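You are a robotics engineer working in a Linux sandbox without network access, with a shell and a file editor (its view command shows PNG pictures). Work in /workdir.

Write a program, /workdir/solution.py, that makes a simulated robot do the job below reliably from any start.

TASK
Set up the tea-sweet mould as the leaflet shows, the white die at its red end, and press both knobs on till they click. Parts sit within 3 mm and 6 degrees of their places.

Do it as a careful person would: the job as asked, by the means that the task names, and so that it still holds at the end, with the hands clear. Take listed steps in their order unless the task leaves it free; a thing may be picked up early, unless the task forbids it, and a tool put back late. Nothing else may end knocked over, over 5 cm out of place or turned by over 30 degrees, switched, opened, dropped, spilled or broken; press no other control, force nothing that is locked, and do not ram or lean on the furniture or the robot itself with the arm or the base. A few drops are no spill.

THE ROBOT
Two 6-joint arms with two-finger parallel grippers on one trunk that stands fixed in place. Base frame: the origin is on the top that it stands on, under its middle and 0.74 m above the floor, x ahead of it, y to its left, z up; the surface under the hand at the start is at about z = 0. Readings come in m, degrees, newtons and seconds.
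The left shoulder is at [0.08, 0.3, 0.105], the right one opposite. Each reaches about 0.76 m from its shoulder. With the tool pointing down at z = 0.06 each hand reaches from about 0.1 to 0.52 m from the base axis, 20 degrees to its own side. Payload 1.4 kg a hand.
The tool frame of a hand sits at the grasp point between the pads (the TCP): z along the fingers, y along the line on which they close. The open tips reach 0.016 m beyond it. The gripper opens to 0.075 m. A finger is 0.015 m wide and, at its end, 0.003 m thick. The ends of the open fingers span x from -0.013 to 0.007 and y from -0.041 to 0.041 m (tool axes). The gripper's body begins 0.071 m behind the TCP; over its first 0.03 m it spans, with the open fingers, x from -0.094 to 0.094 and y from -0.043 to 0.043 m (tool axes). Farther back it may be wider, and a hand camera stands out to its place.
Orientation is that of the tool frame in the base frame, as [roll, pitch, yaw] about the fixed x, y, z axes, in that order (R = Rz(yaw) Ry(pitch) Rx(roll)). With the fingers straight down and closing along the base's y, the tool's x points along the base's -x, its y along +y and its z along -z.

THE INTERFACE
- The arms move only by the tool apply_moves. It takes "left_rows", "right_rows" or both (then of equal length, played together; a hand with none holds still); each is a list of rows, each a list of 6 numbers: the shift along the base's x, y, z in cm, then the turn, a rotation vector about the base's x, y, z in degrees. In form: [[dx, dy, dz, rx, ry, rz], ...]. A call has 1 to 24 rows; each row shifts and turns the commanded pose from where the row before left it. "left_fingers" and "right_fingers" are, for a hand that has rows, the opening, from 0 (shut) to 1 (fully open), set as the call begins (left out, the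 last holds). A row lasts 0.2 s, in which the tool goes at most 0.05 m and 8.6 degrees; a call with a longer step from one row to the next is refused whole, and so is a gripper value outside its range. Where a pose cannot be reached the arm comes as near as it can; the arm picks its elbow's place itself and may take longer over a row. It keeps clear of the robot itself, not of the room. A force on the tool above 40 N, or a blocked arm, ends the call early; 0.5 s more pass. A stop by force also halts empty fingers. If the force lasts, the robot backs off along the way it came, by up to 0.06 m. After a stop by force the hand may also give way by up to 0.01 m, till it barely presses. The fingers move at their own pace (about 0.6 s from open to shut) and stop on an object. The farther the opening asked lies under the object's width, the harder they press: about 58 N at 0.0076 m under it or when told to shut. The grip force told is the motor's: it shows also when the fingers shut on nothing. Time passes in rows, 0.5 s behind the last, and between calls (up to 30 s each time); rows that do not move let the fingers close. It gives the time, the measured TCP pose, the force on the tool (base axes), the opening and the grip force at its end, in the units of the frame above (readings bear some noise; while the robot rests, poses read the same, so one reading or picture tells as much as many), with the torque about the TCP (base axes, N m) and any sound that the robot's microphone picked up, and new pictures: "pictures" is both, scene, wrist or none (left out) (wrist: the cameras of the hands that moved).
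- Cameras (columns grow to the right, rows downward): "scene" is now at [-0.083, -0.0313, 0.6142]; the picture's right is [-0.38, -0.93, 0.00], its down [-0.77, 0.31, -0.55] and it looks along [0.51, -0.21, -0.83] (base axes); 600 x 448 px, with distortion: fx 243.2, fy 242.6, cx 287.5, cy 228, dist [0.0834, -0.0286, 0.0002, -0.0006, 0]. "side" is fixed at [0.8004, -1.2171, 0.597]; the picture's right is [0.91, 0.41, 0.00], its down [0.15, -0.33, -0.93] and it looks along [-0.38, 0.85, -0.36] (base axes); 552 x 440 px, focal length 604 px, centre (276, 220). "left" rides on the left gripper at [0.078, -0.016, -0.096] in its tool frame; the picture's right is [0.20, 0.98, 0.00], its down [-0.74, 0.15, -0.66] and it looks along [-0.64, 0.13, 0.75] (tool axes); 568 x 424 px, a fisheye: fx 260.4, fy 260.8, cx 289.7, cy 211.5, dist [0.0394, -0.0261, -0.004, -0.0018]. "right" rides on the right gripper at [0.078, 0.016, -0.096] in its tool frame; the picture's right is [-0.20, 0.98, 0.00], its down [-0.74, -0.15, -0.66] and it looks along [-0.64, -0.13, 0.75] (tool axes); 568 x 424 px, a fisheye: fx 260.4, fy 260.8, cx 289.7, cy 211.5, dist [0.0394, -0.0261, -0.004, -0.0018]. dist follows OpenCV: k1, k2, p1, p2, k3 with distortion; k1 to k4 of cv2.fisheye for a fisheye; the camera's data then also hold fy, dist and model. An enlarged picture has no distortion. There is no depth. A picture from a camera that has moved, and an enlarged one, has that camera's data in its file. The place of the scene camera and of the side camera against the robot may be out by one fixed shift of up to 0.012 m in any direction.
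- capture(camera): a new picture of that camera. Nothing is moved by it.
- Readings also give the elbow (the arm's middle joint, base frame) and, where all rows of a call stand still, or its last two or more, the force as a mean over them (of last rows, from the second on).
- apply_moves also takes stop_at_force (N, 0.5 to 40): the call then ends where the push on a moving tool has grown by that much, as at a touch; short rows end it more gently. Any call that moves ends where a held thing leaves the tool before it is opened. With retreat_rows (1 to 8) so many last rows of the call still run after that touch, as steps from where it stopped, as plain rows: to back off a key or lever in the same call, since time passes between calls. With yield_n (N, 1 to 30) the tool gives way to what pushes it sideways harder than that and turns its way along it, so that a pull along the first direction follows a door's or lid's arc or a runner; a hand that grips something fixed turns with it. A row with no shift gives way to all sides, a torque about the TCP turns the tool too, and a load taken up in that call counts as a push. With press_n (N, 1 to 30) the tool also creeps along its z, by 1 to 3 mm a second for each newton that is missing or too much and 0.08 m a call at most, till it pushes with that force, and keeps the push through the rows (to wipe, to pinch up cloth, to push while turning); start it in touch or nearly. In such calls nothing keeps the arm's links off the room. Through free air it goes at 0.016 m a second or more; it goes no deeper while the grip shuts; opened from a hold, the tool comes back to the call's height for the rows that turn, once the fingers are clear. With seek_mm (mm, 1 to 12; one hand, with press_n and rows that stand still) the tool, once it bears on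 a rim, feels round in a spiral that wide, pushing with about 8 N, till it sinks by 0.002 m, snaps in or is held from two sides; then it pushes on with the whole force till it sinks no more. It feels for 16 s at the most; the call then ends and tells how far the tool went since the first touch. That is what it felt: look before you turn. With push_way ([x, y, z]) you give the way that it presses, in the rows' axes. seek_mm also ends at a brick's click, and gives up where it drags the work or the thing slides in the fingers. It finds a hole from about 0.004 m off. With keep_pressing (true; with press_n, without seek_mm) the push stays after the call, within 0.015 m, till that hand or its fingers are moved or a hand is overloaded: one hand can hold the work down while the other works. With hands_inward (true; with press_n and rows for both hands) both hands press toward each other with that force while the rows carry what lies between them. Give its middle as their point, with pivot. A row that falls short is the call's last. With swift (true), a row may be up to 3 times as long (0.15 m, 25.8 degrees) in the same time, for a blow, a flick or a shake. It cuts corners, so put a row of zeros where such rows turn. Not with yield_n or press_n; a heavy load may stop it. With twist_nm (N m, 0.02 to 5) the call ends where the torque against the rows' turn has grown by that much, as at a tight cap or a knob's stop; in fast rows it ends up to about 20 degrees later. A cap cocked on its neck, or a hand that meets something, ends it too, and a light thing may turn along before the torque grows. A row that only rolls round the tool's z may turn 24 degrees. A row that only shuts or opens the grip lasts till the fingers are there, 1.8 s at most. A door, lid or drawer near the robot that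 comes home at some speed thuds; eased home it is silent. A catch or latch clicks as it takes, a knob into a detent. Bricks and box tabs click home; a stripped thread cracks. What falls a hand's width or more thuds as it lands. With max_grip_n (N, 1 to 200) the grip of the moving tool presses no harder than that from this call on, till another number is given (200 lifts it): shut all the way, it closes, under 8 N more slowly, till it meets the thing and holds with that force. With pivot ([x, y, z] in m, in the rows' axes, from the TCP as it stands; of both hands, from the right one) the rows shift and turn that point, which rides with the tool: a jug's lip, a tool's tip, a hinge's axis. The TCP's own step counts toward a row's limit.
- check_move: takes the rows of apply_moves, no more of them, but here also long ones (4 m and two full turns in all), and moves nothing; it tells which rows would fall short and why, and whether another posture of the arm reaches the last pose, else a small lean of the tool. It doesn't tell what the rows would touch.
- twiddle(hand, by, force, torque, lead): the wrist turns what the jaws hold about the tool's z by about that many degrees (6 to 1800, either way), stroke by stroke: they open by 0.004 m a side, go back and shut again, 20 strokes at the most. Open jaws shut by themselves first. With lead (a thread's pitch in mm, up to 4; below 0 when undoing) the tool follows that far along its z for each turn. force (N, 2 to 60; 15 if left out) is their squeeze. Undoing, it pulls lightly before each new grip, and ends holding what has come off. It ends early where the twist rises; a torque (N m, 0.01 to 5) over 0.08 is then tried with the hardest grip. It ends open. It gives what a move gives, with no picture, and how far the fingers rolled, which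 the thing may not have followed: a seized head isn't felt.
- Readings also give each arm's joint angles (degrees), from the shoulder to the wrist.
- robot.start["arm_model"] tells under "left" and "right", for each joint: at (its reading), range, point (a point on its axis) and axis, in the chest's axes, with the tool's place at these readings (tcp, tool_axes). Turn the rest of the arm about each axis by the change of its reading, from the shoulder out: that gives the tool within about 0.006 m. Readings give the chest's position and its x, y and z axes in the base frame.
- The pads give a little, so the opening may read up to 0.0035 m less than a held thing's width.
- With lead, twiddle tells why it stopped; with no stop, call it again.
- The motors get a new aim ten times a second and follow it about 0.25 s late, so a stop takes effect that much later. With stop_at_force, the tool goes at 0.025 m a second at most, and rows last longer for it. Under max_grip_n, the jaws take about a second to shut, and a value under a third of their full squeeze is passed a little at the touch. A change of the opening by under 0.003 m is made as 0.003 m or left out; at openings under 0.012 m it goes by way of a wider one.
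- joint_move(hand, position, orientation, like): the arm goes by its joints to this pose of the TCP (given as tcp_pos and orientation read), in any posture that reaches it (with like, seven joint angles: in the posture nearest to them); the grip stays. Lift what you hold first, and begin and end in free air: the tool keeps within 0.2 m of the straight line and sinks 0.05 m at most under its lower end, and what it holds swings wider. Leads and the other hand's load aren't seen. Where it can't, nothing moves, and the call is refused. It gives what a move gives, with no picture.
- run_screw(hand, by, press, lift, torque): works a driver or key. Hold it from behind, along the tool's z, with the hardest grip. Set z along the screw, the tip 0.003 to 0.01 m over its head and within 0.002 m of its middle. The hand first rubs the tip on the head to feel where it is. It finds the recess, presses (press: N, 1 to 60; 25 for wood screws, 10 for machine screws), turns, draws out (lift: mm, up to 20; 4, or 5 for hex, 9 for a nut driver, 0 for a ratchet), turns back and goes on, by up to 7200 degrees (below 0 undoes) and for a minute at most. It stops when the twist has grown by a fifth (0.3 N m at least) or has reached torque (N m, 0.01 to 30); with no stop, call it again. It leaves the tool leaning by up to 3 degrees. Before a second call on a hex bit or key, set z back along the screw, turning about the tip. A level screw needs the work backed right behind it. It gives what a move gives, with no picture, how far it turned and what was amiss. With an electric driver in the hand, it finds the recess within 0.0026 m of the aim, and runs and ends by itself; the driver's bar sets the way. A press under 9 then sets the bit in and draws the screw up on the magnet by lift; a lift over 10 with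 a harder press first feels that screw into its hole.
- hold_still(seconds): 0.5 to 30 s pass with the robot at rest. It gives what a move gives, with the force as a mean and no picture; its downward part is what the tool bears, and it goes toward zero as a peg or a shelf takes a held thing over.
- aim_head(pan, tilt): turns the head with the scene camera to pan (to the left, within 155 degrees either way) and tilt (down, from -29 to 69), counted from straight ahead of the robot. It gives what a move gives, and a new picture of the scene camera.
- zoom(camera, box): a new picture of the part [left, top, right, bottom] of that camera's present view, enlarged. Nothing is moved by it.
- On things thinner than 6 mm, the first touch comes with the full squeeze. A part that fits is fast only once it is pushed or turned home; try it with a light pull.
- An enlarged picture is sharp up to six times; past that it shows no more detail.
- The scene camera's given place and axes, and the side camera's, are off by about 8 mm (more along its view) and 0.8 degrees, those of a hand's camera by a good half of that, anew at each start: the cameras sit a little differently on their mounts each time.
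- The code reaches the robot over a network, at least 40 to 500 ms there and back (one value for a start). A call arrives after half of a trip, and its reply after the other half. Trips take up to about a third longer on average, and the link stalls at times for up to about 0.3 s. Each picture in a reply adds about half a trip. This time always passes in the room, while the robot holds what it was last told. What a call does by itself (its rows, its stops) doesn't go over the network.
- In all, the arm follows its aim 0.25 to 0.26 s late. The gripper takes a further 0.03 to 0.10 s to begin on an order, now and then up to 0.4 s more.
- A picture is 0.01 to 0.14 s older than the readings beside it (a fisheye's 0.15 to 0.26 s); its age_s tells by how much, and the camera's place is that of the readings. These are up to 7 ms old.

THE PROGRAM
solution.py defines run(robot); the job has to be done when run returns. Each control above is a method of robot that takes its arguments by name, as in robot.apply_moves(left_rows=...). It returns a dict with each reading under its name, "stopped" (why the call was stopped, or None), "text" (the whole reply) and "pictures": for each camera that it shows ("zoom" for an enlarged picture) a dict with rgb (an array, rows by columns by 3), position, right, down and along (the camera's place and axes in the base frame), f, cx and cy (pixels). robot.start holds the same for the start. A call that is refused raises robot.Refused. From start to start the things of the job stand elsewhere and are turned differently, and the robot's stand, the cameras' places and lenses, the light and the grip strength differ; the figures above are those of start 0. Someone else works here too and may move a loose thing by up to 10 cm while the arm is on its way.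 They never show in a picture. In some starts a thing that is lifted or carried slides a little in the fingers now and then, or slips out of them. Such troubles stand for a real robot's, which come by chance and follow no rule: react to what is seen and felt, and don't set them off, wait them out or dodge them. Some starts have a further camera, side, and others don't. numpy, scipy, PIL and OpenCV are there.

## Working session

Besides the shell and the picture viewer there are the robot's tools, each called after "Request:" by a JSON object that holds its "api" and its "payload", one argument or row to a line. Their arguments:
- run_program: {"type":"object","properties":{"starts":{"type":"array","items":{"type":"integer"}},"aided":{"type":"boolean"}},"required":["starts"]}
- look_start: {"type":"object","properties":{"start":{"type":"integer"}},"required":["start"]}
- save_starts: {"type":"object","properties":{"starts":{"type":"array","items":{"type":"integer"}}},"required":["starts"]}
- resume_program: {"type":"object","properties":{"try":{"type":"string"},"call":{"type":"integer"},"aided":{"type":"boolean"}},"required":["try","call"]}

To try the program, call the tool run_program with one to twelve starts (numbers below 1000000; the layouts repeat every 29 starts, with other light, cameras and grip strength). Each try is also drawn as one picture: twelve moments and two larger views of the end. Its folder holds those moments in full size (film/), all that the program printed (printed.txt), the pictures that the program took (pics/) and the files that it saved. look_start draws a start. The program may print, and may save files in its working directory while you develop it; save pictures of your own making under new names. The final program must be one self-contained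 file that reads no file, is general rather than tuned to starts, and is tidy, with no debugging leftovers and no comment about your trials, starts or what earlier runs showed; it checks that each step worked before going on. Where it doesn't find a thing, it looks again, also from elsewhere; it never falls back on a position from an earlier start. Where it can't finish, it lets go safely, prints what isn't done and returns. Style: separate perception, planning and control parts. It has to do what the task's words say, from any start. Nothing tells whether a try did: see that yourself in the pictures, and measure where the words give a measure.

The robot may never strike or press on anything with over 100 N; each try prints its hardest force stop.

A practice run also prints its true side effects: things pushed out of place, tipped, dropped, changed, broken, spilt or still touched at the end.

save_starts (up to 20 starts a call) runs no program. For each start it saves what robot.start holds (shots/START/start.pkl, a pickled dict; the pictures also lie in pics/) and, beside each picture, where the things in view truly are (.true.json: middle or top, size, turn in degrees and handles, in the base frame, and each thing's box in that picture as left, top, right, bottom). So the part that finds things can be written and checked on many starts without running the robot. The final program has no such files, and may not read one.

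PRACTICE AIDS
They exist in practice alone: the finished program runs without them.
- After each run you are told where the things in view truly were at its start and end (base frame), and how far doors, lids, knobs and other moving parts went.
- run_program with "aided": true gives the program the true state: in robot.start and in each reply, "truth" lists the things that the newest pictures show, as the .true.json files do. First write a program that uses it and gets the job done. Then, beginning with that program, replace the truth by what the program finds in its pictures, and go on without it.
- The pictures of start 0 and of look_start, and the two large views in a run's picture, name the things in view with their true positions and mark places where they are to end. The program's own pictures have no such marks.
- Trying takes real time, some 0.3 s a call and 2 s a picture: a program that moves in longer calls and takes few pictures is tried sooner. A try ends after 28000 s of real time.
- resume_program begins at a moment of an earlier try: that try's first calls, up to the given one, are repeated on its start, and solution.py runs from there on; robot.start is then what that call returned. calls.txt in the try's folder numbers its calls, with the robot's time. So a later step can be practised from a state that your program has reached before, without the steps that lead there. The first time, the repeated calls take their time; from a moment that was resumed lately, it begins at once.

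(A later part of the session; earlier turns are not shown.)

```bash
cd /workdir; wc -l src/*.py dev/*.py; ls runs; cat build.py
```

```text
    92 src/a_geometry.py
    87 src/b_kinematics.py
   273 src/c_shapes.py
   263 src/d_vision.py
   305 src/e_eyes.py
   206 src/f_planner.py
    89 src/g_arm.py
   166 src/h_job.py
    58 dev/dbg.py
    22 dev/env.py
    94 dev/m0.py
    12 dev/rec.py
     4 dev/rp.py
     8 dev/t1.py
    11 dev/t2.py
    29 dev/t3.py
    27 dev/t4.py
    26 dev/t5.py
    11 dev/t6.py
     7 dev/t7.py
    26 dev/t8.py
     7 dev/t9.py
    14 dev/u1.py
    11 dev/u2.py
    31 dev/u3.py
    20 dev/u4.py
    32 dev/u5.py
    10 dev/u6.py
    15 dev/u7.py
    12 dev/u8.py
  1968 total
001_start0
004_start0
005_start0
005_start12
005_start3
005_start7
006_start0
006_start12
006_start3
007_start0
008_start0
009_start0
010_start0
011_start0
import sys,glob
final=len(sys.argv)>1 and sys.argv[1]=='final'
src='\n\n'.join(open(f).read().strip('\n')+'\n' for f in sorted(glob.glob('/workdir/src/*.py')))
if final: src=''.join(l for l in src.splitlines(True) if '#DBG' not in l)
else: src="import sys; sys.path.insert(0,'/workdir/dev')\nfrom dbg import dbg, dbg_wrap, S6\n"+src
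open('/workdir/solution.py','w').write(src); compile(src,'solution.py','exec'); print(len(src.splitlines()),'lines')
```

```bash
cd /workdir; cat src/a_geometry.py src/b_kinematics.py src/c_shapes.py
```

```text
import itertools
from dataclasses import dataclass

import cv2
import numpy as np
from scipy.optimize import least_squares
from scipy.spatial import ConvexHull

# =====================================================================================================
# Geometry (metres and radians; a pose is a 4 x 4 matrix)
# =====================================================================================================

MM = 0.001
DEG = np.pi / 180
X, Y, UP = np.eye(3)


def unit(v):
    v = np.asarray(v, float)
    return v / np.maximum(np.linalg.norm(v, axis=-1, keepdims=True), 1e-12)


def rot(vector):
    return cv2.Rodrigues(np.asarray(vector, float))[0]


def rotvec(R):
    return cv2.Rodrigues(np.ascontiguousarray(R[:3, :3]))[0].ravel()


def pose(R=None, p=(0, 0, 0)):
    T = np.eye(4)
    if R is not None:
        T[:3, :3] = R
    T[:3, 3] = p
    return T


def flat_pose(x, y, z=0.0, yaw=0.0):
    return pose(rot(UP * yaw), (x, y, z))


def inv(T):
    return pose(T[:3, :3].T, -T[:3, :3].T @ T[:3, 3])


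def apply(T, points):
    return np.asarray(points, float) @ T[:3, :3].T + T[:3, 3]


def twist(xi):
    """The pose for a shift xi[:3] and a rotation vector xi[3:]."""
    return pose(rot(xi[3:]), xi[:3])


def untwist(T):
    return np.r_[T[:3, 3], rotvec(T)]


def shifted(T, shift):
    return pose(T[:3, :3], T[:3, 3] + shift)


def gap(A, B):
    """The distance between the origins of two poses."""
    return np.linalg.norm(A[:3, 3] - B[:3, 3])


def levelled(T):
    return flat_pose(T[0, 3], T[1, 3], 0, yaw_of(T))


def camera_pose(picture):
    return pose(rot(rotvec(np.array([picture["right"], picture["down"], picture["along"]]).T)), picture["position"])


def yaw_of(T):
    return np.arctan2(T[1, 0], T[0, 0])


def wrap(angle, period=2 * np.pi):
    return (angle + period / 2) % period - period / 2


def from_euler(degrees):
    roll, pitch, yaw = np.radians(degrees)
    return rot(UP * yaw) @ rot(Y * pitch) @ rot(X * roll)


def to_euler(R):
    return np.degrees([np.arctan2(R[2, 1], R[2, 2]), np.arcsin(np.clip(-R[2, 0], -1, 1)), yaw_of(R)])


class Kinematics:
    """One arm: a yaw joint, three parallel pitch joints, a sideways wrist joint and a roll joint."""

    JOINTS = [0, 1, 3, 4, 5, 6]

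    def __init__(self, model, chest):
        self.at = np.radians(model["at"])[self.JOINTS]
        self.limits = np.radians(model["range"])[self.JOINTS]
        self.points = apply(chest, np.array(model["point"])[self.JOINTS])
        self.axes = unit(np.array(model["axis"])[self.JOINTS] @ chest[:3, :3].T)
        self.tool = chest @ pose(rot(rotvec(np.array(model["tool_axes"]).T)), model["tcp"])
        self.foot = self.points[0] * (1, 1, 0)
        self.out = unit(np.cross(self.axes[1], UP))
        # The wrist point is where the last two axes cross.
        wrist = self.points[5] + self.axes[5] * ((self.points[4] - self.points[5]) @ self.axes[5])
        self.wrist_in_tool = apply(inv(self.tool), wrist)
        chain = [self._in_plane(p - self.foot, self.out) for p in (*self.points[1:4], wrist)]
        self.shoulder = chain[0]
        self.links = np.diff(chain)
        straight = self.at[2] - np.angle(self.links[1] / self.links[0])
        self.limits[2, 0] = straight + 12 * DEG

    @staticmethod
    def _in_plane(v, out):
        """A vector of the arm's plane as a complex number whose angle grows with the pitch joints."""
        return complex(v[2], v @ out)

    def forward(self, q):
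        T = np.eye(4)
        for axis, point, turn in zip(self.axes, self.points, q - self.at):
            R = rot(axis * turn)
            T = T @ pose(R, point - R @ point)
        return T @ self.tool

    def inverse(self, T, bend=0.0):
        """The elbow-up joint angles for a tool pose, or for the nearest that leaves the elbow bent by `bend`."""
        wrist = apply(T, self.wrist_in_tool) - self.foot
        out = unit(wrist * (1, 1, 0))
        swing = np.arctan2(np.cross(self.out, out)[2], self.out @ out)
        R = rot(-UP * swing) @ T[:3, :3] @ self.tool[:3, :3].T
        pitch_axis, side_axis, roll_axis = self.axes[3:]
        roll_now = R @ roll_axis
        side = np.arcsin(np.clip(roll_now @ pitch_axis, -1, 1)) - np.arcsin(roll_axis @ pitch_axis)
        side *= np.sign(np.cross(side_axis, roll_axis) @ pitch_axis)
        pitch = np.angle(self._in_plane(roll_now, self.out) / self._in_plane(roll_axis, self.out))
        roll = rotvec(rot(-side_axis * side) @ rot(-pitch_axis * pitch) @ R) @ roll_axis
        span = self._in_plane(wrist, out) - self.links[2] * np.exp(1j * pitch) - self.shoulder
        upper, fore = abs(self.links[:2])
        span *= min(1, abs(upper + fore * np.exp(1j * bend)) / abs(span))
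        cosine = (abs(span) ** 2 + upper ** 2 - fore ** 2) / (2 * upper * abs(span))
        elbow = span / abs(span) * upper * np.exp(-1j * np.arccos(np.clip(cosine, -1, 1)))
        first, second = np.angle(elbow / self.links[0]), np.angle((span - elbow) / self.links[1])
        return wrap(self.at + (swing * self.axes[0][2], first, second - first, pitch - second, side, roll))

    def slack(self, q):
        """How far each joint is from its nearer limit."""
        return np.minimum(q - self.limits[:, 0], self.limits[:, 1] - q)


class ArmModel:
    """Where a hand and its camera truly are for given readings: each joint reads off by a fixed angle,
    and the arm and its camera sit a little off their given places."""

    def __init__(self, start, hand):
        self.hand = hand
        self.kinematics = Kinematics(start["arm_model"][hand], pose(np.array(start["chest axes"]).T, start["chest position"]))
        self.given_mount = inv(self.read_pose(start)) @ camera_pose(start["pictures"][hand])
        self.offsets = np.zeros(6)
        self.mount_error = np.eye(4)
        self.stand = np.eye(4)

    def read_pose(self, reply):
        return pose(from_euler(reply[self.hand + "_orientation"]), reply[self.hand + "_tcp_pos"])

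    def tool(self, q):
        return self.stand @ self.kinematics.forward(q + self.offsets)

    def camera(self, q):
        return self.tool(q) @ self.given_mount @ self.mount_error

    def joints(self, T):
        return self.kinematics.inverse(inv(self.stand) @ T) - self.offsets

    def nearest_joints(self, T):
        q = self.kinematics.inverse(inv(self.stand) @ T, 16 * DEG) - self.offsets
        return np.clip(q, *(self.kinematics.limits + (DEG, -DEG)).T)

class Box:
    def __init__(self, size, centre=(0, 0, 0)):
        self.half, self.centre = np.array(size) * MM / 2, np.array(centre) * MM
        self.vertices = self.centre + self.half * list(itertools.product((-1, 1), repeat=3))

    def distance(self, points):
        d = abs(points - self.centre) - self.half
        return np.linalg.norm(np.maximum(d, 0), axis=-1) + np.minimum(d.max(-1), 0)


class Cylinder:
    """Upright in its frame; the lower and the upper rim may be rounded."""

    def __init__(self, radius, height, centre=(0, 0, 0), rounding=(0, 0)):
        self.half, self.centre = np.array((radius, height / 2)) * MM, np.array(centre) * MM
        rings = {(radius - r * (1 - np.cos(a)), end * (height / 2 - r * (1 - np.sin(a))))
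                 for end, r in zip((-1, 1), rounding) for a in np.radians((0, 30, 60, 90))}
        self.vertices = self.centre + np.vstack([circle((0, 0, z), r, 48)[0] for r, z in sorted(rings)])

    def distance(self, points):
        p = points - self.centre
        d = np.stack([np.hypot(p[..., 0], p[..., 1]), abs(p[..., 2])], -1) - self.half
        return np.linalg.norm(np.maximum(d, 0), axis=-1) + np.minimum(d.max(-1), 0)


class Hull:
    def __init__(self, vertices):
        self.vertices = np.array(vertices) * MM
        self.planes = ConvexHull(self.vertices).equations

    def distance(self, points):
        return (points @ self.planes[:, :3].T + self.planes[:, 3]).max(-1)


def line(a, b, count):
    """Points and tangents of a straight edge that is given in mm."""
    a, b = np.array(a) * MM, np.array(b) * MM
    return a + (np.arange(count)[:, None] + 0.5) / count * (b - a), np.tile(unit(b - a), (count, 1))


def circle(centre, radius, count):
    """Points and tangents of a level rim that is given in mm."""
    a = (np.arange(count) + 0.5) / count * 2 * np.pi
    return (centre + radius * np.c_[np.cos(a), np.sin(a), 0 * a]) * MM, np.c_[-np.sin(a), np.cos(a), 0 * a]


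def outline(vertices, eye, count):
    """Points and tangents along the silhouette of a convex body, clockwise as the eye sees it."""
    rays = vertices - eye
    along = unit(unit(rays).mean(0))
    right = unit(np.cross(along, X if abs(along[0]) < 0.9 else Y))
    flat = rays @ np.c_[right, np.cross(along, right)] / np.maximum(rays @ along, 1e-3)[:, None]
    ring = cv2.convexHull((flat * 1000).astype(np.float32), returnPoints=False).ravel()
    corners = vertices[np.r_[ring, ring[0]]]
    run = np.r_[0, np.cumsum(np.linalg.norm(np.diff(unit(corners - eye), axis=0), axis=1))]
    at = (np.arange(count) + 0.5) / count * run[-1]
    points = np.stack([np.interp(at, run, column) for column in corners.T], -1)
    return points, unit(np.diff(corners, axis=0)[np.searchsorted(run, at) - 1])


def skin(vertices, spacing):
    """Points that cover the surface of a convex body."""
    points = []
    for corners in vertices[ConvexHull(vertices).simplices]:
        n = int(np.ptp(corners, axis=0).max() / spacing * 2) + 1
        points.append(np.array([(i, j, n - i - j) for i in range(n + 1) for j in range(n + 1 - i)]) @ corners / n)
    points = np.vstack([vertices] + points)
    return points[np.unique(np.round(points / spacing), axis=0, return_index=True)[1]]


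# =====================================================================================================
# The parts, as the leaflet shows them, and the hand (sizes in mm)
# =====================================================================================================

DIE_ORDER = ("white", "yellow", "green", "pink", "blue", "black")
SOCKETS = (-105, -63, -21, 21, 63, 105)
GROOVES = (-135, 135)
PEGS = (-160, 160)
MOULD_TOP, SOCKET_DEPTH, GROOVE_DEPTH, PEG_TOP = 28, 11, 6, 76
TRAY_FLOOR = 7 * MM
ON_SIDE = rot(X * np.pi / 2)


class Kind:
    """A convex part with its origin in its middle. It may rest in any of the attitudes `rests`."""

    solid_colour = True

    def __init__(self, name, colour, solid, rests=(np.eye(3),)):
        self.name, self.colour, self.solid, self.solids, self.rests = name, colour, solid, [solid], rests
        self.round = isinstance(solid, Cylinder)
        self.width = np.ptp(solid.vertices[:, 1])
        self.skin = skin(solid.vertices, max(7 * MM, self.width / 6))
        self.turns = [flat_pose(0, 0, 0, yaw) for yaw in np.radians(np.arange(0, 360, 15 if self.round else 180))]

    def depth(self, R):
        """How far the part reaches below its origin in this attitude."""
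        return -(self.solid.vertices @ R[2, :3]).min()

    def edges(self, eye):
        return outline(self.solid.vertices, eye, 90)

    def probes(self, eye):
        """Points that show the part's colour, and points just beside it that do not."""
        points, tangents = outline(self.solid.vertices, eye, 28)
        outward = unit(np.cross(tangents, points - eye))
        return np.vstack([points - outward * 3 * MM, points[::2] * 0.4]), points + outward * 4 * MM


class Plank(Kind):
    """A long piece of wood that is known by its top face and the holes in it."""

    solid_colour = False

    def __init__(self, name, colour, solid, holes):
        super().__init__(name, colour, solid)
        self.holes = holes
        self.x, self.y = solid.half[:2] / MM
        self.bottom, self.top = solid.vertices[[0, -1], 2] / MM

    def long_edges(self, y):
        return [line((-self.x, y, self.top), (self.x, y, self.top), 56)]

    def edge_list(self, eye):
        x, y = self.x, self.y
        edges = [circle((at, 0, self.top), radius, int(12 + radius)) for at, radius in self.holes]
        for s in (-1, 1):
            edges += self.long_edges(s * y) + [line((s * x, -y, self.top), (s * x, y, self.top), 14)]
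            if s * eye[1] > (y + 25) * MM:
                edges.append(line((-x, s * y, self.bottom), (x, s * y, self.bottom), 36))
            if s * eye[0] > (x + 25) * MM:
                edges.append(line((s * x, -y, self.bottom), (s * x, y, self.bottom), 10))
        return edges

    def edges(self, eye):
        return tuple(map(np.vstack, zip(*self.edge_list(eye))))

    def probes(self, eye):
        x, y = self.x - 18, self.y - 6
        inside = [line((-x, s * y, self.top), (x, s * y, self.top), 16)[0] for s in (-1, 1)]
        points, tangents = outline(self.solid.vertices, eye, 48)
        return np.vstack(inside), points + unit(np.cross(tangents, points - eye)) * 7 * MM


class Mould(Plank):
    """The base. Its origin is on the table, and its red end is at -x."""

    def __init__(self):
        super().__init__("mould", "mould wood", Box((380.3, 79.8, 25.2), (0, 0, MOULD_TOP - 12.6)),
                         [(at, 14.36) for at in SOCKETS])
        self.solids += [Cylinder(5.8, PEG_TOP - MOULD_TOP, (at, 0, (PEG_TOP + MOULD_TOP) / 2), (0, 2)) for at in PEGS]

    def long_edges(self, y):
        spans = ((-self.x, -144, 8), (-126, 126, 40), (144, self.x, 8))
        return [line((a, y, self.top), (b, y, self.top), count) for a, b, count in spans]

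    def edge_list(self, eye):
        across = [at + side for at in GROOVES for side in (-8.8, 8.8)] + [15.7 - self.x]
        return super().edge_list(eye) + [line((x, -self.y, self.top), (x, self.y, self.top), 14) for x in across]


class Leaflet(Kind):
    """The leaflet on its stand. Its origin is the middle of its lower edge, and it leans towards +y."""

    FACE = np.array([(-210, 0, 1), (210, 0, 1), (210, 149, 264), (-210, 149, 264)])

    def __init__(self):
        super().__init__("leaflet", "white", Hull([*self.FACE, (-210, 193, 0), (210, 193, 0)]))

    def edges(self, eye):
        return outline(self.FACE * MM, eye, 120)

    def probes(self, eye):
        middle = self.FACE.mean(0) * MM
        rim = self.edges(eye)[0][::2] - middle
        return middle + np.vstack([rim * 0.92, rim[::3] * 0.5]), middle + rim * 1.08


MOULD = Mould()
LEAFLET = Leaflet()
BOARD = Plank("board", "light wood", Box((356, 54, 20)), [(at, 14.5) for at in SOCKETS] + [(at, 6.3) for at in PEGS])
STICK = Kind("stick", "rosewood", Box((120, 16, 22)), (np.eye(3), ON_SIDE))
KNOB = Kind("knob", "rosewood", Cylinder(13, 26, rounding=(0.5, 4)), (np.eye(3), ON_SIDE))
DIES = [Kind(colour + " die", colour, Cylinder(14, 39, rounding=(1.5, 2.5)), (np.eye(3), ON_SIDE))
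        for colour in DIE_ORDER]

MAX_OPENING = 75 * MM


class Hand:
    """The gripper at a given opening, in the tool frame."""

    solid_colour = False
    TIP = np.array([(7, 0, 16), (-5.5, 0, 16), (7, 2.6, 16), (-5.5, 2.6, 16),
                    (7, 0, -12), (7, 7, -12), (-29, 0, -12), (-29, 7, -12)]) * MM
    ROOT = np.array([(7, 0, -12), (7, 7, -12), (-29, 0, -12), (-29, 7, -12), (-54, 1, -39), (-54, 19, -39),
                     (7, 2, -52), (7, 25, -52), (-54, 2, -52), (-54, 25, -52)]) * MM
    SLIDE = Box((102, 28, 19), (-43, 14, -61.5)).vertices
    PALM = Box((102, 96, 26), (-43, 0, -76)).vertices
    MOTOR = Cylinder(32, 100, (-44.5, 0, -138)).vertices
    CAMERA = Box((30, 56, 30), (91, 0, -108)).vertices
    BRACKET = Box((90, 40, 24), (35, 0, -116)).vertices
    RIDGES = (((6.1, 2.2, 14), (6.1, 6.3, -9)), ((6.3, 7.5, -14), (6.4, 15.8, -34)),
              ((-5.5, -0.6, 14), (-27.2, 0.1, -10)), ((-30.5, 0.4, -14), (-46.9, 1.6, -32)))
    FINGER_SKIN = np.vstack([skin(TIP, 4 * MM), skin(ROOT, 7 * MM), skin(SLIDE, 16 * MM)])
    BODY_SKIN = np.vstack([skin(body, 16 * MM) for body in (PALM, MOTOR, CAMERA, BRACKET)])

    def __init__(self, opening):
        self.opening = opening

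    def on_side(self, points, side):
        return (points + Y * self.opening / 2) * (1, side, 1)

    def bodies(self, sides=(-1, 1)):
        """The convex pieces that the hand's camera sees, with the fingers on these sides."""
        return ([self.on_side(piece, side) for piece in (self.TIP, self.ROOT) for side in sides]
                + [self.on_side(self.SLIDE, side) for side in (-1, 1)] + [self.PALM])

    def skin(self):
        return np.vstack([self.on_side(self.FINGER_SKIN, side) for side in (-1, 1)] + [self.BODY_SKIN])

    def edges(self, eye):
        points, tangents = map(np.vstack, zip(*(line(a, b, 11) for a, b in self.RIDGES)))
        return np.vstack([self.on_side(points, side) for side in (-1, 1)]), np.vstack([tangents * (1, -1, 1), tangents])


@dataclass
class Step:
    kind: Kind
    seat: np.ndarray    # the part's final pose in the mould's frame
    entry: float        # how far above its seat it first meets its hole or peg
    title: str


def leaflet_steps():
    def step(kind, along, bottom, entry, title, yaw=0.0):
        return Step(kind, flat_pose(along * MM, 0, bottom * MM + kind.depth(np.eye(3)), yaw), entry * MM, title)

    ends = ("red", "plain")
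    board = MOULD_TOP - GROOVE_DEPTH + 22
    return ([step(STICK, at, MOULD_TOP - GROOVE_DEPTH, GROOVE_DEPTH, f"rest stick at the {end} end", np.pi / 2)
             for at, end in zip(GROOVES, ends)]
            + [step(die, at, MOULD_TOP - SOCKET_DEPTH, SOCKET_DEPTH, die.name) for die, at in zip(DIES, SOCKETS)]
            + [step(BOARD, 0, board, PEG_TOP - board, "six-hole board")]
            + [step(KNOB, at, board + 20, PEG_TOP - board - 20, f"knob at the {end} end") for at, end in zip(PEGS, ends)])


@dataclass(eq=False)
class Part:
    kind: Kind
    T: np.ndarray = None        # where it was last seen; None while it is in a hand or lost
    seat: np.ndarray = None     # its pose in the mould's frame, once it is there

    def bodies(self):
        return [] if self.T is None else [apply(self.T, self.kind.solid.vertices)]


class World:
    """What is known of the table."""

    def __init__(self, steps):
        self.mould = self.leaflet = None
        self.parts = [Part(step.kind) for step in steps]

    def move_mould(self, T):
        self.mould = levelled(T)
        for part in self.parts:
            if part.seat is not None:
                part.T = self.mould @ part.seat

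    def loose(self, kind=None):
        return [part for part in self.parts if part.seat is None and kind in (None, part.kind)]
```

```bash
cd /workdir; cat src/d_vision.py
```

```text
# =====================================================================================================
# Perception
# =====================================================================================================

# The shades of each colour against the table's: log(red / green), log(blue / green), their spread, and the
# range of log brightness. The further shades are those of shadow, sheen and mirrored wood.
COLOURS = {
    "white": [(0.06, -0.02, 0.03, -0.5, 0.8), (0.14, -0.08, 0.035, -0.8, -0.1)],
    "black": [(0.06, 0.04, 0.06, -4.0, -0.65), (0.2, -0.08, 0.06, -4.0, -1.4), (0.33, -0.25, 0.08, -4.0, -1.75)],
    "blue": [(-0.30, 0.46, 0.16, -1.8, 0.2)],
    "green": [(-0.28, -0.26, 0.11, -1.4, 0.3)],
    "pink": [(0.40, 0.09, 0.08, -0.6, 0.5), (0.5, 0.02, 0.06, -1.0, -0.3)],
    "yellow": [(0.20, -0.95, 0.15, -1.2, 0.4)],
    "rosewood": [(0.56, -0.19, 0.09, -2.5, -0.8), (0.7, -0.42, 0.09, -2.6, -1.5), (0.42, -0.08, 0.05, -1.4, -0.7),
                 (0.31, -0.03, 0.04, -1.0, -0.5), (0.22, 0.0, 0.035, -0.7, -0.1)],
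    "table": [(0.0, 0.0, 0.028, -0.7, 0.3)],
    "tray wood": [(0.35, -0.30, 0.05, -1.6, -0.55), (0.26, -0.2, 0.04, -1.1, -0.4)],
    "mould wood": [(0.34, -0.44, 0.06, -1.3, 0.3)],
    "light wood": [(0.22, -0.37, 0.06, -1.1, 0.4)],
    "red": [(1.1, -0.05, 0.25, -0.9, 0.2)],
}
PART_COLOURS = (*DIE_ORDER, "rosewood")


class View:
    """One picture, with the camera's pose T in the base frame."""

    def __init__(self, picture, T=None):
        self.T = camera_pose(picture) if T is None else T
        self.focal = np.array([picture["f"], picture.get("fy", picture["f"])])
        self.centre = np.array([picture["cx"], picture["cy"]]) - 0.5
        self.model, self.dist = picture.get("model"), picture.get("dist")
        self.image = cv2.GaussianBlur(picture["rgb"].astype(np.float32), (0, 0), 0.7) + 4
        self.size = np.array(self.image.shape[1::-1])
        self.blind = cv2.dilate((self.image.max(2) < 14).astype(np.uint8), np.ones((15, 15))) * (self.model == "fisheye")
        self.hidden = self.blind.copy()
        self.table = None
        self._odds, self._shares = None, {}

    @property
    def eye(self):
        return self.T[:3, 3]

    def project(self, points):
        x, y, z = np.moveaxis(apply(inv(self.T), points), -1, 0)
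        k = self.dist
        if self.model == "fisheye":
            r = np.hypot(x, y) + 1e-12
            angle = np.arctan2(r, z)
            scale = angle * np.polyval([*k[::-1], 1], np.minimum(angle, 1.3) ** 2) / r
        else:
            scale = 1 / np.maximum(z, 2e-3)
            if self.model == "radial":
                scale *= np.polyval([k[1], k[0], 1], np.minimum((x * x + y * y) * scale ** 2, 2.0))
        return np.stack([x * scale, y * scale], -1) * self.focal + self.centre

    def rays(self, pixels):
        flat = (np.asarray(pixels, float) - self.centre) / self.focal
        seen = np.linalg.norm(flat, axis=-1, keepdims=True) + 1e-12
        true, k = seen, self.dist
        for _ in range(6 if self.model else 0):
            terms = [*k[::-1], 1] if self.model == "fisheye" else [k[1], k[0], 1]
            true = seen / np.polyval(terms, np.minimum(true, 1.3) ** 2)
        angle = true if self.model == "fisheye" else np.arctan(true)
        return np.concatenate([flat / seen * np.sin(angle), np.cos(angle)], -1) @ self.T[:3, :3].T

    def on_plane(self, pixels, z):
        rays = self.rays(pixels)
        return self.eye + rays * ((z - self.eye[2]) / np.minimum(rays[..., 2:], -1e-3))

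    def lookup(self, image, pixels):
        x, y = np.moveaxis(np.clip(np.rint(pixels), 0, self.size - 1).astype(int), -1, 0)
        return image[y, x]

    def shows(self, pixels):
        return ((pixels > 3) & (pixels < self.size - 4)).all(-1) & (self.lookup(self.hidden, pixels) == 0)

    def hide(self, bodies):
        """Marks what these convex bodies cover, instead of what was marked before."""
        covered = np.zeros_like(self.blind)
        for vertices in bodies:
            if ((vertices - self.eye) @ self.T[:3, 2]).max() > 0.02:
                polygon = self.project(outline(vertices, self.eye, 60)[0])
                cv2.fillPoly(covered, [np.clip(polygon, -2e4, 2e4).round().astype(np.int32)], 1)
        self.hidden = self.blind | cv2.dilate(covered, np.ones((2 * int(self.focal[0] / 200) + 3,) * 2))

    def tints(self):
        red, green, blue = np.moveaxis(cv2.GaussianBlur(self.image, (0, 0), 0.6), -1, 0)
        return np.log(np.dstack([red / green, blue / green, (red + green + blue) / 3]))

    def balance(self, known=None):
        """Takes the table's colour as the reference for all others; `known` is from this camera's last picture."""
        grid = np.stack(np.meshgrid(np.arange(0.1, 0.55, 0.005), np.arange(-0.6, 0.35, 0.005), 0.0), -1).reshape(-1, 3)
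        pixels = self.project(grid)
        tints = self.lookup(self.tints(), pixels[self.shows(pixels)])
        self.table = np.array([-0.07, -0.01, 5.0]) if known is None else known
        for width in (0.2, 0.08, 0.04) if known is None else (0.04,):
            near = (np.linalg.norm(tints[:, :2] - self.table[:2], axis=1) < width) & (tints[:, 2] > self.table[2] - 0.8)
            if near.sum() > 150:
                self.table = np.r_[np.median(tints[near, :2], axis=0), np.percentile(tints[near, 2], 65)]
        return self.table

    def share(self, colour):
        """For each pixel, from 0 to 1, how surely it has this colour."""
        if self._odds is None:
            a, b, light = np.moveaxis(self.tints() - self.table.astype(np.float32), -1, 0)

            def odds(a0, b0, spread, darkest, lightest):
                miss = ((a - a0) ** 2 + (b - b0) ** 2) / spread ** 2 + ((light - np.clip(light, darkest, lightest)) / 0.1) ** 2
                return np.square(np.square(6 / (6 + miss)))

            self._odds = {name: np.max([odds(*shade) for shade in shades], axis=0) for name, shades in COLOURS.items()}
        if colour not in self._shares:
            rivals = sum(odds * (0.3 if name in PART_COLOURS and colour in PART_COLOURS else 1)
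                         for name, odds in self._odds.items() if name != colour)
            self._shares[colour] = self._odds[colour] / (self._odds[colour] + rivals + 0.002)
        return self._shares[colour]


def project_edges(view, T, shape):
    """The shape's edge points that the view shows: base-frame points, pixels and outward normals in the picture."""
    points, tangents = shape.edges(apply(inv(T), view.eye))
    points = apply(T, points)
    pixels = view.project(points)
    along = unit(view.project(points + tangents @ T[:3, :3].T * 1e-4) - pixels)
    shown = view.shows(pixels)
    return points[shown], pixels[shown], np.c_[along[:, 1], -along[:, 0]][shown]


def find_edges(view, pixels, normals, reach, colour):
    """How far along each normal the picture's edge lies, and how clear it is. With a colour, that has to end there."""
    steps = np.arange(-np.ceil(reach) - 3, np.ceil(reach) + 3.1, 0.5)

    def profile(image):
        lines = [(pixels + side * normals[:, ::-1] * (1, -1))[:, None] + steps[:, None] * normals[:, None]
                 for side in (-1.2, 0, 1.2)]
        return sum(cv2.remap(image, at.astype(np.float32), None, cv2.INTER_LINEAR, borderMode=cv2.BORDER_REPLICATE)
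                   for at in lines) / 3

    values = profile(view.image)
    slope = np.linalg.norm(values[:, 2:] - values[:, :-2], axis=2)
    before, here, after = slope[:, 4:-6], slope[:, 5:-5], slope[:, 6:-4]
    clear = np.minimum(here / (values[:, 6:-6].mean(2) + 30) / 0.1, 1) * ((here >= before) & (here > after))
    if colour:
        share = profile(view.share(colour))
        inner, outer = share[:, :-12] + share[:, 2:-10], share[:, 12:] + share[:, 10:-2]
        clear = clear * np.clip((inner - outer) * 0.7 + 0.3, 0.15, 1)
    best = (clear * (1 + 0.002 * here) * np.exp(-0.5 * (steps[6:-6] / reach) ** 2)).argmax(1)
    a, b, c, clear = (column[np.arange(len(best)), best] for column in (before, here, after, clear))
    return steps[6:-6][best] + 0.25 * np.clip((a - c) / (a - 2 * b + c - 1e-6), -2, 2), clear


@dataclass
class Fit:
    T: np.ndarray
    information: np.ndarray     # about a shift and a turn of the shape's origin, in base axes
    matched: int                # edge points that lie on an edge of the picture
    shown: int

    def good(self, least=30, share=0.5):
        return self.matched >= max(least, share * self.shown)


def fit_pose(shape, views, start, spread, prior=None, axes=None, reaches=(4, 3, 2, 1.2, 0.8, 0.8)):
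    """Moves a shape until its edges lie on the pictures' edges.

    `spread` tells how far it may be from `prior`: three shifts and three turns, along and about the
    frame `axes` (base axes at the shape's origin, if left out). `reaches` are search ranges in mm.
    """
    T, prior = start, start if prior is None else prior
    axes = pose(p=prior[:3, 3]) if axes is None else axes
    stiffness = np.diag(np.asarray(spread, float) ** -2)
    for reach in reaches:
        rows, misses, weights, scales = [np.zeros((0, 6))], [[]], [[]], [[]]
        for view in views:
            points, pixels, normals = project_edges(view, T, shape)
            if len(points) == 0:
                continue
            slopes = np.stack([((view.project(points + step) - pixels) * normals).sum(1) for step in np.eye(3) * 1e-5], 1) / 1e-5
            span = np.clip(reach * MM * np.median(np.linalg.norm(slopes, axis=1)), 2, 30)
            miss, clear = find_edges(view, pixels, normals, span, shape.colour if shape.solid_colour else None)
            rows.append(np.c_[slopes, np.cross(points - axes[:3, 3], slopes)] @ np.kron(np.eye(2), axes[:3, :3]))
            misses.append(miss), weights.append(clear * (clear > 0.08)), scales.append(np.full(len(miss), span / 3.5))
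        J, miss, weight, scale = np.vstack(rows), *map(np.concatenate, (misses, weights, scales))
        offset, step = untwist(inv(axes) @ T @ inv(prior) @ axes), np.zeros(6)
        for widen in (3, 2, 1, 1, 1):
            w = weight / (1 + ((miss - J @ step) / (scale * widen)) ** 2) / np.maximum(scale * 2, 0.8) ** 2
            step = np.linalg.solve(J.T * w @ J + stiffness, J.T * w @ miss - stiffness @ offset)
        T = axes @ twist(step) @ inv(axes) @ T
    to_base = np.kron(np.eye(2), axes[:3, :3])
    to_base[:3, 3:] = np.cross(axes[:3, :3].T, T[:3, 3] - axes[:3, 3]).T
    J = J @ np.linalg.inv(to_base)
    matched = (abs(miss - J @ to_base @ step) < 1.6 * scale) & (weight > 0.15)
    return Fit(T, J.T * w @ J, int(matched.sum()), len(miss))


def turned_guesses(shape, view, T, span, count=4):
    """The likeliest poses of a shape if the camera looks up to `span` degrees off its given direction."""
    points, _, normals = project_edges(view, T, shape)
    if len(points) < 20:
        return [T]
    light = np.log(view.image + 30)
    across, down = cv2.Sobel(light, -1, 1, 0) / 8, cv2.Sobel(light, -1, 0, 1) / 8
    slopes = [np.linalg.norm(across * np.cos(a) + down * np.sin(a), axis=2) for a in np.arange(8) * np.pi / 8]
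    evidence = np.dstack([cv2.GaussianBlur(np.minimum(slope, 0.06), (0, 0), view.focal[0] / 130) for slope in slopes])
    evidence = (evidence - 0.7 * evidence.mean(2, keepdims=True)) * (view.hidden == 0)[..., None]
    bins = np.rint(np.arctan2(normals[:, 1], normals[:, 0]) / np.pi * 8).astype(int) % 8
    pans, rolls = np.arange(-span, span + 0.1, 0.7), np.arange(-span, span + 0.1, 1.5)
    turns = np.radians(list(itertools.product(pans, pans, rolls)))
    moves = [view.T @ pose(rot(turn)) @ inv(view.T) for turn in turns]
    scores = np.array([view.lookup(evidence, view.project(apply(move, points)))[np.arange(len(bins)), bins].mean()
                       for move in moves])
    guesses = []
    for _ in range(count):
        best = scores.argmax()
        guesses.append(moves[best] @ T)
        scores[np.linalg.norm(turns - turns[best], axis=1) < 3 * DEG] = -1
    return guesses


def colour_match(kind, view, T, shifts=np.zeros((1, 3))):
    """For the part at each shift of T, up to 1: how well its colour fills its outline and ends there."""
    share = view.share(kind.colour)
    means = []
    for probes, least in zip(kind.probes(apply(inv(T), view.eye)), (0.75, 0.6)):
        pixels = view.project(apply(T, probes) + shifts[:, None])
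        shown = view.shows(pixels)
        means.append((view.lookup(share, pixels) * shown).sum(1) / np.maximum(shown.sum(1), least * len(probes)))
    return means[0] * (1 - means[1]) ** 1.5


def search(kind, view, allowed, floor=TRAY_FLOOR / 2, rests=(np.eye(3),)):
    """Poses in which the part may rest in this picture, with their scores. `allowed` picks the places to try."""
    mask = ((view.share(kind.colour) > 0.5) & (view.hidden == 0)).astype(np.uint8)
    count, labels, stats, _ = cv2.connectedComponentsWithStats(cv2.morphologyEx(mask, cv2.MORPH_OPEN, np.ones((2, 2))))
    size = np.ptp(kind.solid.vertices, axis=0)
    pitch, yaw_step = (3 * MM, 15 * DEG) if kind.round else (4 * MM, 6 * DEG) if kind is STICK else (10 * MM, 4 * DEG)
    found = []
    for label in np.flatnonzero(stats[1:, 4] > 25) + 1:
        pixels = np.argwhere(labels == label)[:, ::-1]
        for rest in rests:
            height = floor + kind.depth(rest)
            if kind is LEAFLET:
                spots = view.on_plane(pixels, 0.02) * (1, 1, 0)
            else:
                spots = view.on_plane(pixels, height)
            spots = np.unique(np.round(spots[allowed(spots), :2] / pitch), axis=0) * pitch
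            if len(spots) * pitch ** 2 < 0.3 * size[0] * size[1]:
                continue
            spots = spots[::len(spots) // 1500 + 1]
            middle = spots.mean(0)
            shifts = np.c_[spots - middle, np.zeros(len(spots))]
            spin = 1e-9 if kind.round and rest[2, 2] > 0.5 else 2 * np.pi if kind is LEAFLET else np.pi
            poses = [flat_pose(*middle, height, yaw) @ pose(rest) for yaw in np.arange(0, spin, yaw_step)]
            scores = np.array([colour_match(kind, view, T, shifts) for T in poses])
            for _ in range(2):
                turn, spot = np.unravel_index(scores.argmax(), scores.shape)
                if scores[turn, spot] > 0.25:
                    found.append((scores[turn, spot], shifted(poses[turn], shifts[spot])))
                scores[:, np.linalg.norm(shifts - shifts[spot], axis=1) < size[1] * 1.3] = 0
    return sorted(found, key=lambda hit: -hit[0])
```

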